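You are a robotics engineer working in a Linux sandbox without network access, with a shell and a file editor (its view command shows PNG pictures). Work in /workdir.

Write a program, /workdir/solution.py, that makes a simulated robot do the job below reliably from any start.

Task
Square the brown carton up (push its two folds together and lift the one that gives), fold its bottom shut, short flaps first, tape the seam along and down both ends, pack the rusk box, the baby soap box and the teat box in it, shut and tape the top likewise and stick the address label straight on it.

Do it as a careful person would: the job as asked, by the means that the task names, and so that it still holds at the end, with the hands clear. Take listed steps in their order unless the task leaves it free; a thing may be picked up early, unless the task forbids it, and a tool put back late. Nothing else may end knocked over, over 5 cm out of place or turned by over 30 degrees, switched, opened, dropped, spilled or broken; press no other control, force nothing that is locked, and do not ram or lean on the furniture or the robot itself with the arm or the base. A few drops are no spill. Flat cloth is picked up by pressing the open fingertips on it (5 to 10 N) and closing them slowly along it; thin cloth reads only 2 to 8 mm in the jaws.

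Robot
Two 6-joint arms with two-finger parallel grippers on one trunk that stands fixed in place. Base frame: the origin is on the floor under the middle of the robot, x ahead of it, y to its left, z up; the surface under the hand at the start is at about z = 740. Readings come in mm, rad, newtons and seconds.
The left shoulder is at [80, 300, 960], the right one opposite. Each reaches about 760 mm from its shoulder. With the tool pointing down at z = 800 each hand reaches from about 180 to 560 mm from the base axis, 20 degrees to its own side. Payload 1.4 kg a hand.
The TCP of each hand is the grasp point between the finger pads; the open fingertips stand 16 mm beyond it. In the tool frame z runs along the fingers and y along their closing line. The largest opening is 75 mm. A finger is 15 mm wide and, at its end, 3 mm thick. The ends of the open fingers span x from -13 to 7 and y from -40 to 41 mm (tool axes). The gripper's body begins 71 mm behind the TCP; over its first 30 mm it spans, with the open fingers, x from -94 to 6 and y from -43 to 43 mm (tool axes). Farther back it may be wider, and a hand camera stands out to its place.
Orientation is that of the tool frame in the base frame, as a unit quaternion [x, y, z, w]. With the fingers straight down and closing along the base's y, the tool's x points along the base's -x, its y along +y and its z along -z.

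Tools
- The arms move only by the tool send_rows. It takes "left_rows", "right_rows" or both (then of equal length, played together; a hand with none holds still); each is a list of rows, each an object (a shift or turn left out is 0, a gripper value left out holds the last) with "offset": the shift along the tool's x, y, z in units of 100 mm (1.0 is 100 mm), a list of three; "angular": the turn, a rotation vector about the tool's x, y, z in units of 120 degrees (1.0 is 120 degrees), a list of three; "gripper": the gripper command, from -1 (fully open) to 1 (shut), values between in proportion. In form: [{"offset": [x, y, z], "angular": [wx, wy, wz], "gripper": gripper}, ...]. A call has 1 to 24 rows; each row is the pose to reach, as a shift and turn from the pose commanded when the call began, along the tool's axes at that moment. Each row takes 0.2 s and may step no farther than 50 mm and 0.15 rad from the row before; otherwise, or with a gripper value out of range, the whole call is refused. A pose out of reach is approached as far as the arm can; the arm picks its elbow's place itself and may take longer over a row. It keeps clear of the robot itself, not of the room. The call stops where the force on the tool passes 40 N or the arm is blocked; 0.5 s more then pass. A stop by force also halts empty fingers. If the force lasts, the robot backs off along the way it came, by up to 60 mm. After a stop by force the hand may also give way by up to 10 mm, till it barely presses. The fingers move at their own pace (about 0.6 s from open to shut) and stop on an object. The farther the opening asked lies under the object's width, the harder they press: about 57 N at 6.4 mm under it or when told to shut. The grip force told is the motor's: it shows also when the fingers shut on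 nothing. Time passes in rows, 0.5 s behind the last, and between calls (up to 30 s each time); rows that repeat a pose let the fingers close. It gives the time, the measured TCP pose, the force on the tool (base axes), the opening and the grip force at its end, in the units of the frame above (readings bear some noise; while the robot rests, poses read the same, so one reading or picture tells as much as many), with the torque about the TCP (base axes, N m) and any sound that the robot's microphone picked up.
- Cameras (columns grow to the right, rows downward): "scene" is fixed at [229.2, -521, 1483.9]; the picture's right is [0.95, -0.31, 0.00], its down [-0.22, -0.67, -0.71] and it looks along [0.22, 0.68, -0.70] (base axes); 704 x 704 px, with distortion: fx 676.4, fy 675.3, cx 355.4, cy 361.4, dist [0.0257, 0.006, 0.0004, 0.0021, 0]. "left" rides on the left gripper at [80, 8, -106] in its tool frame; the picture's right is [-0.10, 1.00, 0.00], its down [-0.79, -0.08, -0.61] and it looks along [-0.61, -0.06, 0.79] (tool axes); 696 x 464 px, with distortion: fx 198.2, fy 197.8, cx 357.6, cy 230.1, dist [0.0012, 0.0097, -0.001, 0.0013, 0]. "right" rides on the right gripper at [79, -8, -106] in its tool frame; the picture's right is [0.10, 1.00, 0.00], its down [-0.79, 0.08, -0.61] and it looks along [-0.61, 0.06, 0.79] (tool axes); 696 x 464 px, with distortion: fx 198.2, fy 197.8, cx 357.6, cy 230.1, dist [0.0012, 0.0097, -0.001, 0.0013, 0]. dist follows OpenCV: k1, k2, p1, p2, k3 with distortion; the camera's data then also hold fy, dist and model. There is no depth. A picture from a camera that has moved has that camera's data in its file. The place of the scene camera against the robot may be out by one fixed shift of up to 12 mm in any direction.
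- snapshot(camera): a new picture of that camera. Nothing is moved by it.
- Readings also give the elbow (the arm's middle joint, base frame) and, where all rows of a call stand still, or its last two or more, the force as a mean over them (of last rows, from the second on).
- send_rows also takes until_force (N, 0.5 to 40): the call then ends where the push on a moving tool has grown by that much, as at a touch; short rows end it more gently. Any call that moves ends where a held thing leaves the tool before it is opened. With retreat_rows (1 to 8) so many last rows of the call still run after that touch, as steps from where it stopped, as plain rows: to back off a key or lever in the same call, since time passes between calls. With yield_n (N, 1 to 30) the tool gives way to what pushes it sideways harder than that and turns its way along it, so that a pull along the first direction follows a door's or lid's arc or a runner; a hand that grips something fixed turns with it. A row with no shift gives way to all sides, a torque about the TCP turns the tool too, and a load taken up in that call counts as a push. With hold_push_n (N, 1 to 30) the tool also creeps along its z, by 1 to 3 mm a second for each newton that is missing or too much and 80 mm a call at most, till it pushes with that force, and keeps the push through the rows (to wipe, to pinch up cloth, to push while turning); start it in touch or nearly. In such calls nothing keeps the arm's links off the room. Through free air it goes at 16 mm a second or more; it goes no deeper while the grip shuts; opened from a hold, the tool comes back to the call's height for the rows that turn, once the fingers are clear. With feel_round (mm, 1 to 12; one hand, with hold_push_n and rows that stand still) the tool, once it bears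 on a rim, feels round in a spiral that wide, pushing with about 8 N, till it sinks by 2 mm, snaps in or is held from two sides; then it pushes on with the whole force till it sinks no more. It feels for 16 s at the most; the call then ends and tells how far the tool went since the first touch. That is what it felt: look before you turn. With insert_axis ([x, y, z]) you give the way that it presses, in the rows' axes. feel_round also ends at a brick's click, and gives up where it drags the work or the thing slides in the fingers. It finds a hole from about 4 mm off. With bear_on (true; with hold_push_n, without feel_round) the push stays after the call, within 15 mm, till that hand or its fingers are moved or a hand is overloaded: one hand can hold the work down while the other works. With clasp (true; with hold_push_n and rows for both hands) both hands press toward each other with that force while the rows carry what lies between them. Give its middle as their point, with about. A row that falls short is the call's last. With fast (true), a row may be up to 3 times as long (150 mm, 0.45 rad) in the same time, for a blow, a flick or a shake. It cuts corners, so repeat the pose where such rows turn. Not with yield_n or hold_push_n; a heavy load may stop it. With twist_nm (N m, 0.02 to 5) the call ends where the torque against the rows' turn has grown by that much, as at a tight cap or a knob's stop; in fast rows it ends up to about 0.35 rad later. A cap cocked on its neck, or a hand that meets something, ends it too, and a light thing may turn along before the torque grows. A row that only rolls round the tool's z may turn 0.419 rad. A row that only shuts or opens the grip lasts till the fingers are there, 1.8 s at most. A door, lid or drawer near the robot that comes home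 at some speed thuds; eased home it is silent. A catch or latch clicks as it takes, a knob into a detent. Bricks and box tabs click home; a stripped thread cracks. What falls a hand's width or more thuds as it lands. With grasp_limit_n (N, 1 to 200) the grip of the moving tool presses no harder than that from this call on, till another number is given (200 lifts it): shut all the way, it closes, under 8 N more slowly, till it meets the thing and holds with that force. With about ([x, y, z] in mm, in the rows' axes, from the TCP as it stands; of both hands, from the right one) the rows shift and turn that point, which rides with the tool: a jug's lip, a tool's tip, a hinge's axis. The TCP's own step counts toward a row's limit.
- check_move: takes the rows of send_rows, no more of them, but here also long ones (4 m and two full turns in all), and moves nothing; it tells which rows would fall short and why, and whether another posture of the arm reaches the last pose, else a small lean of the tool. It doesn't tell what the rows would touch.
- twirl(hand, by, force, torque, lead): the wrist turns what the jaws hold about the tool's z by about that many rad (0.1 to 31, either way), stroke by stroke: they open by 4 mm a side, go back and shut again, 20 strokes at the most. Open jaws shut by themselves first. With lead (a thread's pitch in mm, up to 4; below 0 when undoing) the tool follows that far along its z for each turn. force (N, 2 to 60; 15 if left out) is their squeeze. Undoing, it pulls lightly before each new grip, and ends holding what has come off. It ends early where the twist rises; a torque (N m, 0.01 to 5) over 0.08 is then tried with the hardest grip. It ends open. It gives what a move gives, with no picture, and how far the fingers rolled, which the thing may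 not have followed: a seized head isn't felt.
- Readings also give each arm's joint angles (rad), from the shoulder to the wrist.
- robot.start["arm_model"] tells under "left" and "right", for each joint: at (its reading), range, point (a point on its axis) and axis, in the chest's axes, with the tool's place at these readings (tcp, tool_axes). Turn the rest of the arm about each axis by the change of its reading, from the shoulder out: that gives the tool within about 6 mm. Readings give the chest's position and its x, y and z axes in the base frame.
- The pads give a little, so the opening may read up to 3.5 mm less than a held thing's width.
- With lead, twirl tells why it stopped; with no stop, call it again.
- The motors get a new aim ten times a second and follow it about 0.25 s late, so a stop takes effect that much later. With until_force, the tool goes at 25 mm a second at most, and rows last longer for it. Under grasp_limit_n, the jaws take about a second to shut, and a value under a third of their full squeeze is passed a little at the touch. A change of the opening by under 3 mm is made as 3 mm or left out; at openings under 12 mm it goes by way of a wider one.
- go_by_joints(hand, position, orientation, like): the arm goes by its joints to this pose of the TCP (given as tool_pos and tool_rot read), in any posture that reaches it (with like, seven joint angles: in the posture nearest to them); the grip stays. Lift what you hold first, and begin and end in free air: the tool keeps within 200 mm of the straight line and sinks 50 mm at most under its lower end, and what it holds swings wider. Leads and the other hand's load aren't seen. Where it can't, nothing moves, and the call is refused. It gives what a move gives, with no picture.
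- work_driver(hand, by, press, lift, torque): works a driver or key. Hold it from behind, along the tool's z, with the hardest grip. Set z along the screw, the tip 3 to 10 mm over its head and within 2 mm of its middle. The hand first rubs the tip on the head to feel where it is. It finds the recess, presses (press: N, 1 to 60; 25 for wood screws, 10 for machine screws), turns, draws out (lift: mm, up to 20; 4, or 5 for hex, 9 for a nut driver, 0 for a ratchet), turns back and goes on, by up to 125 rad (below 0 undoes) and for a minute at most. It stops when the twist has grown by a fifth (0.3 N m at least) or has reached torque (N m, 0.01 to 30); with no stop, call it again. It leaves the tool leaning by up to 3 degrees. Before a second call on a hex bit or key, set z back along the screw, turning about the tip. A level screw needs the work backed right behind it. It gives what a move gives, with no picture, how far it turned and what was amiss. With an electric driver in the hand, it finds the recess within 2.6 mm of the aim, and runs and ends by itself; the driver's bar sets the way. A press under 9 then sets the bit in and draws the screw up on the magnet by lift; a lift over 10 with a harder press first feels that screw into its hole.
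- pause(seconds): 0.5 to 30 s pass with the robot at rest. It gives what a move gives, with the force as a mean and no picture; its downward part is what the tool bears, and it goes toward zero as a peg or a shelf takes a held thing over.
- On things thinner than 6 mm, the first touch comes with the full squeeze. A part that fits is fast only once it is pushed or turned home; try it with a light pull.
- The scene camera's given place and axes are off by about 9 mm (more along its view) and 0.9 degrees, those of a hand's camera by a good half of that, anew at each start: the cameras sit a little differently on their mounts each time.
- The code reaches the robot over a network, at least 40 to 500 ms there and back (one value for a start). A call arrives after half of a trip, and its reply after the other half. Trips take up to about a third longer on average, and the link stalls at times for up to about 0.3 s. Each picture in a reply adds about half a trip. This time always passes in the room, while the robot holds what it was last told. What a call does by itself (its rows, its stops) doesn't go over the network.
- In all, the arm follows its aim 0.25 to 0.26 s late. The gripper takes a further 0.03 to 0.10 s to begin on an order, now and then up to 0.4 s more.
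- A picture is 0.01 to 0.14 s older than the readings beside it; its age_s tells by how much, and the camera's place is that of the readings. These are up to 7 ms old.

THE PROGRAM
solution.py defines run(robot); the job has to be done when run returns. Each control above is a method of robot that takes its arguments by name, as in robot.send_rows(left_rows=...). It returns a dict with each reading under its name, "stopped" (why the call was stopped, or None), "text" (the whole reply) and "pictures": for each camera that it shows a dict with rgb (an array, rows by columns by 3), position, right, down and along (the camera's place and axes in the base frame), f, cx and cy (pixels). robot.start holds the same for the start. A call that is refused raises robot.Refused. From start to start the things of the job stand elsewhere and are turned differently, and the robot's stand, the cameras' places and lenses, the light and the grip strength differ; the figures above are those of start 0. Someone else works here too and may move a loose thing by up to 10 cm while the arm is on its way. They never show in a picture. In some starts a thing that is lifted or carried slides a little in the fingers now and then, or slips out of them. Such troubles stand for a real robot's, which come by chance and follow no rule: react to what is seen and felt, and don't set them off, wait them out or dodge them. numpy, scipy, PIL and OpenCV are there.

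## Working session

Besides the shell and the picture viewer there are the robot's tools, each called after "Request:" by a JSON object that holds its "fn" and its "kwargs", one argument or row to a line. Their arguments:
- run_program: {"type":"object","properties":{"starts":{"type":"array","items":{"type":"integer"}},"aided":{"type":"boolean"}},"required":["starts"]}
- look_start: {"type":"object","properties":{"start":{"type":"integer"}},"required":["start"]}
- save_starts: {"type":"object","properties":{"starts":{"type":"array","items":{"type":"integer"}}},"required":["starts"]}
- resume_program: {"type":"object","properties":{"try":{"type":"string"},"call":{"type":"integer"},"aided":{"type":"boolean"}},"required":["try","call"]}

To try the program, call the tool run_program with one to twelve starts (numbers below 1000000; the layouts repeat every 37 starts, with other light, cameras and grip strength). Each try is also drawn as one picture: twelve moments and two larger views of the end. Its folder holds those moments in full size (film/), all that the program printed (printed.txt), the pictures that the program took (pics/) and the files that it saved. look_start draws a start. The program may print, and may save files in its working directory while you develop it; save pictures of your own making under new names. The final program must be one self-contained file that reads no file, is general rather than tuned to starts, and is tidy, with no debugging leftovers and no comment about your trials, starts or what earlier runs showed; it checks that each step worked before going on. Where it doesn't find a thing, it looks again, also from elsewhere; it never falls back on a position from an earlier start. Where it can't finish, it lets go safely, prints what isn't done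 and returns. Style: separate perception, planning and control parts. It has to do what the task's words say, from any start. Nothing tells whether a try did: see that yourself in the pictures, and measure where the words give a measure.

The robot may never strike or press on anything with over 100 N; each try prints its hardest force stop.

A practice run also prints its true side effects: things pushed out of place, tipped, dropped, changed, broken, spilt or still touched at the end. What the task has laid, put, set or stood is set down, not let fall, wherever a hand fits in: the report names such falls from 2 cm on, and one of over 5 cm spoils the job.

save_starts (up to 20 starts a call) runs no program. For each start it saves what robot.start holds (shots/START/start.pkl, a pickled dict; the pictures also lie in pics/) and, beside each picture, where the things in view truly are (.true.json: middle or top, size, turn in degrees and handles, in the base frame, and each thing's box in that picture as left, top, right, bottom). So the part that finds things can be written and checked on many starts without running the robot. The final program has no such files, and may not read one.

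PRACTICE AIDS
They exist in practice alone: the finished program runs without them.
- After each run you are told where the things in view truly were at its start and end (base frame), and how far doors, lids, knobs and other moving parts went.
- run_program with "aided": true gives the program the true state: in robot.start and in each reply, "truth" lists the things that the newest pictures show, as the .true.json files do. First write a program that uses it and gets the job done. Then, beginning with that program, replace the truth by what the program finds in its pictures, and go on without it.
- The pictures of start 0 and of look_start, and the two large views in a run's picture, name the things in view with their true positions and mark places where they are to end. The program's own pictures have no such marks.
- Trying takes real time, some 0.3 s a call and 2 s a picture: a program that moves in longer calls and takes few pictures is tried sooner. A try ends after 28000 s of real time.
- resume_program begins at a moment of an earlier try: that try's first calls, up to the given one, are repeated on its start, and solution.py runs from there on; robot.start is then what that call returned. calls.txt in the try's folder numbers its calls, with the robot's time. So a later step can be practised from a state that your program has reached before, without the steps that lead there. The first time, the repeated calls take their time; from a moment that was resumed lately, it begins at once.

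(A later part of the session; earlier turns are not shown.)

View /workdir/m.png

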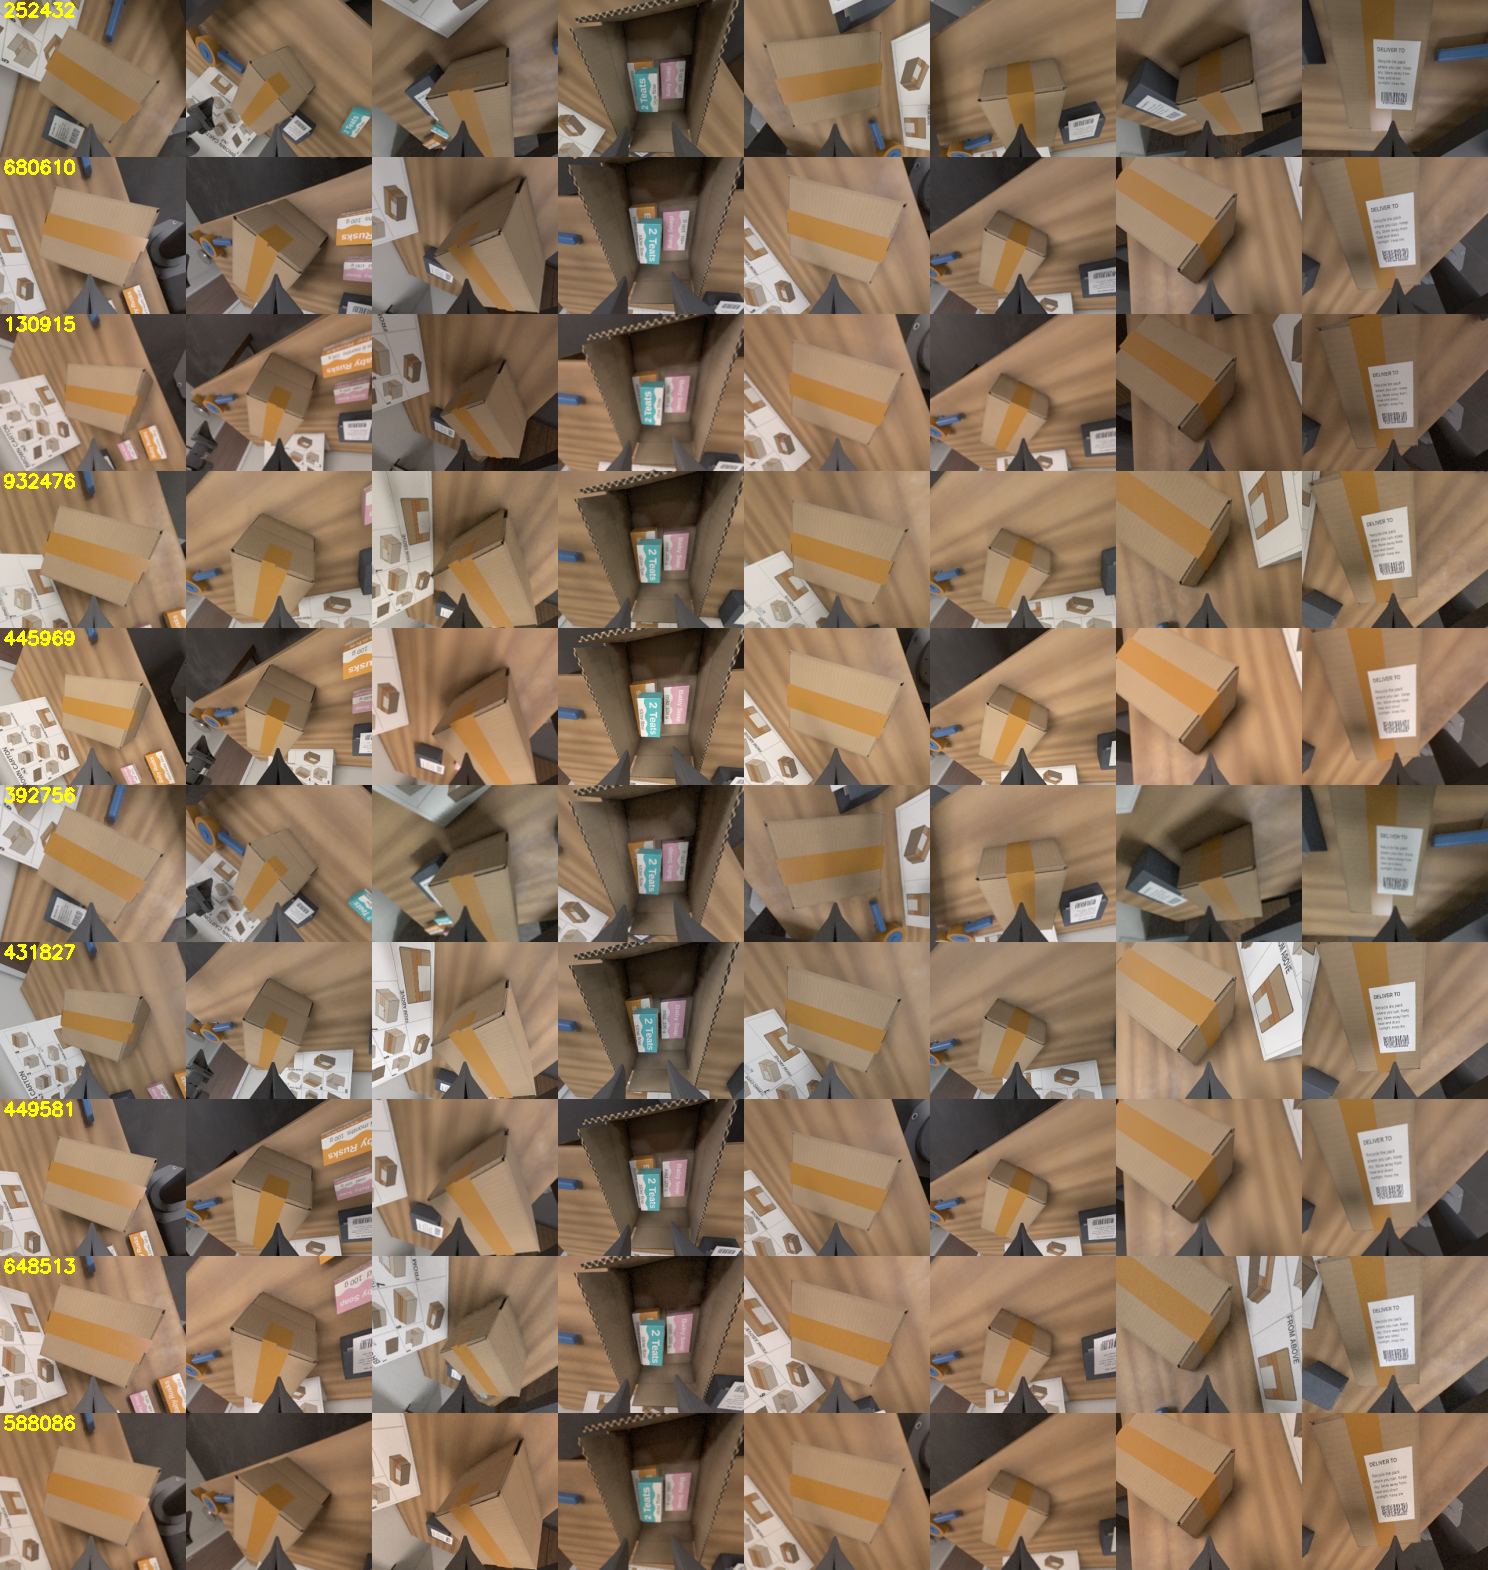

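```bash
cd /workdir && python3 -m py_compile solution.py && echo compiled; grep -nE "^(import|from) " solution.py; echo "--- file access / aids / leftovers"; grep -nE "open\(|imread|imwrite|np\.load|np\.save|pickle|truth|DEBUG|TODO|XXX|start [0-9]|trial|earlier run" solution.py; echo "--- prints"; grep -nE "print\(" solution.py; echo "--- tries"; for r in runs/160_start*; do [ -d $r ] && { echo "== $r"; cat $r/printed.txt | tail -8; }; done
```

```text
compiled
8:import copy
9:import re
10:from contextlib import suppress
11:from functools import partial
12:from itertools import product
13:from types import SimpleNamespace
15:import cv2
16:import numpy as np
17:from scipy.ndimage import maximum_filter
18:from scipy.spatial.distance import cdist
19:from scipy.spatial.transform import Rotation
--- file access / aids / leftovers
1559:        if not self.can_open(self.flat):
1573:    def can_open(self, F):
1666:    def in_the_open(self, name):
1853:            return layout.can_open(F) and min(layout.opening_margins(F)) > 0
1858:        if not layout.can_open(footing(self.room.carton)):
2201:            goal, point = layout.in_the_open(name)
--- prints
1770:                print(f"Trying to {what}: {trouble}")
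2357:            print("Not done: " + ", ".join(to_do))
2360:    print("The carton is packed, taped and labelled.")
--- tries
== runs/160_start130915
Trying to tape the top: the tape gun has slid in the jaws
The carton is packed, taped and labelled.
== runs/160_start252432
Trying to fetch the tape gun: stopped in row 1 (right hand): the force on the tool passed its limit at 40 N (the readings are from after the stop); the commanded pose is now the measured one
The carton is packed, taped and labelled.
== runs/160_start392756
The carton is packed, taped and labelled.
== runs/160_start431827
The carton is packed, taped and labelled.
== runs/160_start445969
The carton is packed, taped and labelled.
== runs/160_start449581
The carton is packed, taped and labelled.
== runs/160_start588086
Trying to pack the baby soap box: the baby soap box has been moved to where the fingers have no room
The carton is packed, taped and labelled.
== runs/160_start648513
Trying to pack the baby soap box: the baby soap box has been moved to where the fingers have no room
The carton is packed, taped and labelled.
== runs/160_start680610
The carton is packed, taped and labelled.
== runs/160_start932476
The carton is packed, taped and labelled.
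```

```bash
cd /workdir && sed -n 1,40p solution.py && grep -nE "^# (=|-){3,}|^# [A-Z]{4,}" solution.py; tail -70 solution.py; python3 -c "print(sorted(s%37 for s in [252432,680610,130915,932476,445969,392756,431827,449581,648513,588086]))"
```

```text
"""Sets up, packs, tapes and labels a carton with two arms.

The parts, in order: geometry, arm model, room model and path planning,
control, perception, planning of the hands' poses and of the places of work,
the steps of the job.  Lengths are in mm, forces in N and angles in degrees,
but joint angles in rad.  Poses are 4 x 4 matrices.
"""
import copy
import re
from contextlib import suppress
from functools import partial
from itertools import product
from types import SimpleNamespace

import cv2
import numpy as np
from scipy.ndimage import maximum_filter
from scipy.spatial.distance import cdist
from scipy.spatial.transform import Rotation


class Trouble(Exception):
    """A step could not be done or did not have its effect."""


# ---------------------------------------------------------------- geometry

X, Y, Z = np.eye(3)
FINGERTIP = np.array([0.0, 0.0, 16.0])


def unit(v):
    v = np.asarray(v, float)
    return v / np.linalg.norm(v, axis=-1, keepdims=True)


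def sind(deg):
    return np.sin(np.radians(deg))


26:# ---------------------------------------------------------------- geometry
153:# --------------------------------------------------------------- arm model
312:# -------------------------------------------- room model and path planning
551:# ----------------------------------------------------------------- control
740:# -------------------------------------------------------------- perception
1216:# ------------------------------------------- planning: where the hands go
1506:# ---------------------------------------- planning: where the work is done
1678:# ---------------------------------------------------- the steps of the job

    def lay_label(self):
        """Lays the label down from its free end, where the right fingertips pin it while the left ones let go."""
        arms, carton = self.arms, self.room.carton
        for _ in range(2):
            self.approach(RIGHT, "carton", lambda: label_dab(carton.pose @ LABEL_SPOT @ pose(-50 * Y), 100, 60), 0, SHUT)
            S = carton.pose @ LABEL_SPOT
            arms.travel(LEFT, label_hold(S, 100))
        del arms.held[LEFT]
        arms.line(LEFT, [label_hold(S, height) for height in (66, 50, 30, 14, 9)], step=6)
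        arms.line(RIGHT, label_dab(S, 45, 15))
        self.press(RIGHT, label_dab(S, 45), 6)
        arms.grip(LEFT, 14)
        arms.line(LEFT, [S @ pose(shift) @ LABEL_GRIP for shift in ((-19, 0, 9), (-60, 0, 14), (-80, 0, 60))], step=6)
        arms.park(LEFT)

    def stick_label(self):
        """Lays the label on the carton and dabs it on all over."""
        arms, carton = self.arms, self.room.carton
        if LEFT in arms.held:
            self.lay_label()
        else:
            self.approach(RIGHT, "carton", lambda: label_dab(carton.pose @ LABEL_SPOT, 25, 60), 50, SHUT)
        S = carton.pose @ LABEL_SPOT
        for x in (25, 0, -25, -45):
            arms.line(RIGHT, [raised(arms.read[RIGHT], 14), label_dab(S, x, 14)], jaws=50)
            self.press(RIGHT, label_dab(S, x), 7)
        arms.line(RIGHT, label_dab(S, 0, 70))
        self.room.place("stuck label", S)
        if not near(self.eyes.find("stuck label", RIGHT), S, 30, 0.15):
            raise Trouble("the label is not straight on its spot")

    def move_gun(self, goal):
        self.take_gun(GUN_CARRY_GRIP)
        self.arms.lift(RIGHT, 55)
        self.set_down(RIGHT, goal)
        self.arms.park(RIGHT)

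    def survey(self):
        self.eyes.survey(3 if self.is_retry else 1)
        self.layout = Layout(self.room)


def steps_of(job):
    return {"find the things": job.survey,
            "make room": job.make_room,
            "square the carton up": job.square_up,
            "keep its place free": job.keep_room,
            "stand it on its top": job.stand_on_top,
            "fetch the tape gun": lambda: job.move_gun(job.layout.gun_rest),
            "fold the bottom": job.fold_end,
            "tape the bottom": job.tape_end,
            "turn the carton over": job.turn_over,
            **{f"pack the {name}": partial(job.pack, name) for name in GOODS},
            "fold the top": job.fold_end,
            "tape the top": job.tape_end,
            "take the label": job.take_label,
            "stick the label on": job.stick_label,
            "put the tape gun back": lambda: job.move_gun(job.layout.gun_home)}


def run(robot):
    job = Job(robot)
    to_do = steps_of(job)
    for what in list(to_do):
        if not job.attempt(what, to_do[what]):
            print("Not done: " + ", ".join(to_do))
            return
        del to_do[what]
    print("The carton is packed, taped and labelled.")
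[0, 1, 2, 8, 8, 9, 14, 18, 31, 32]
```

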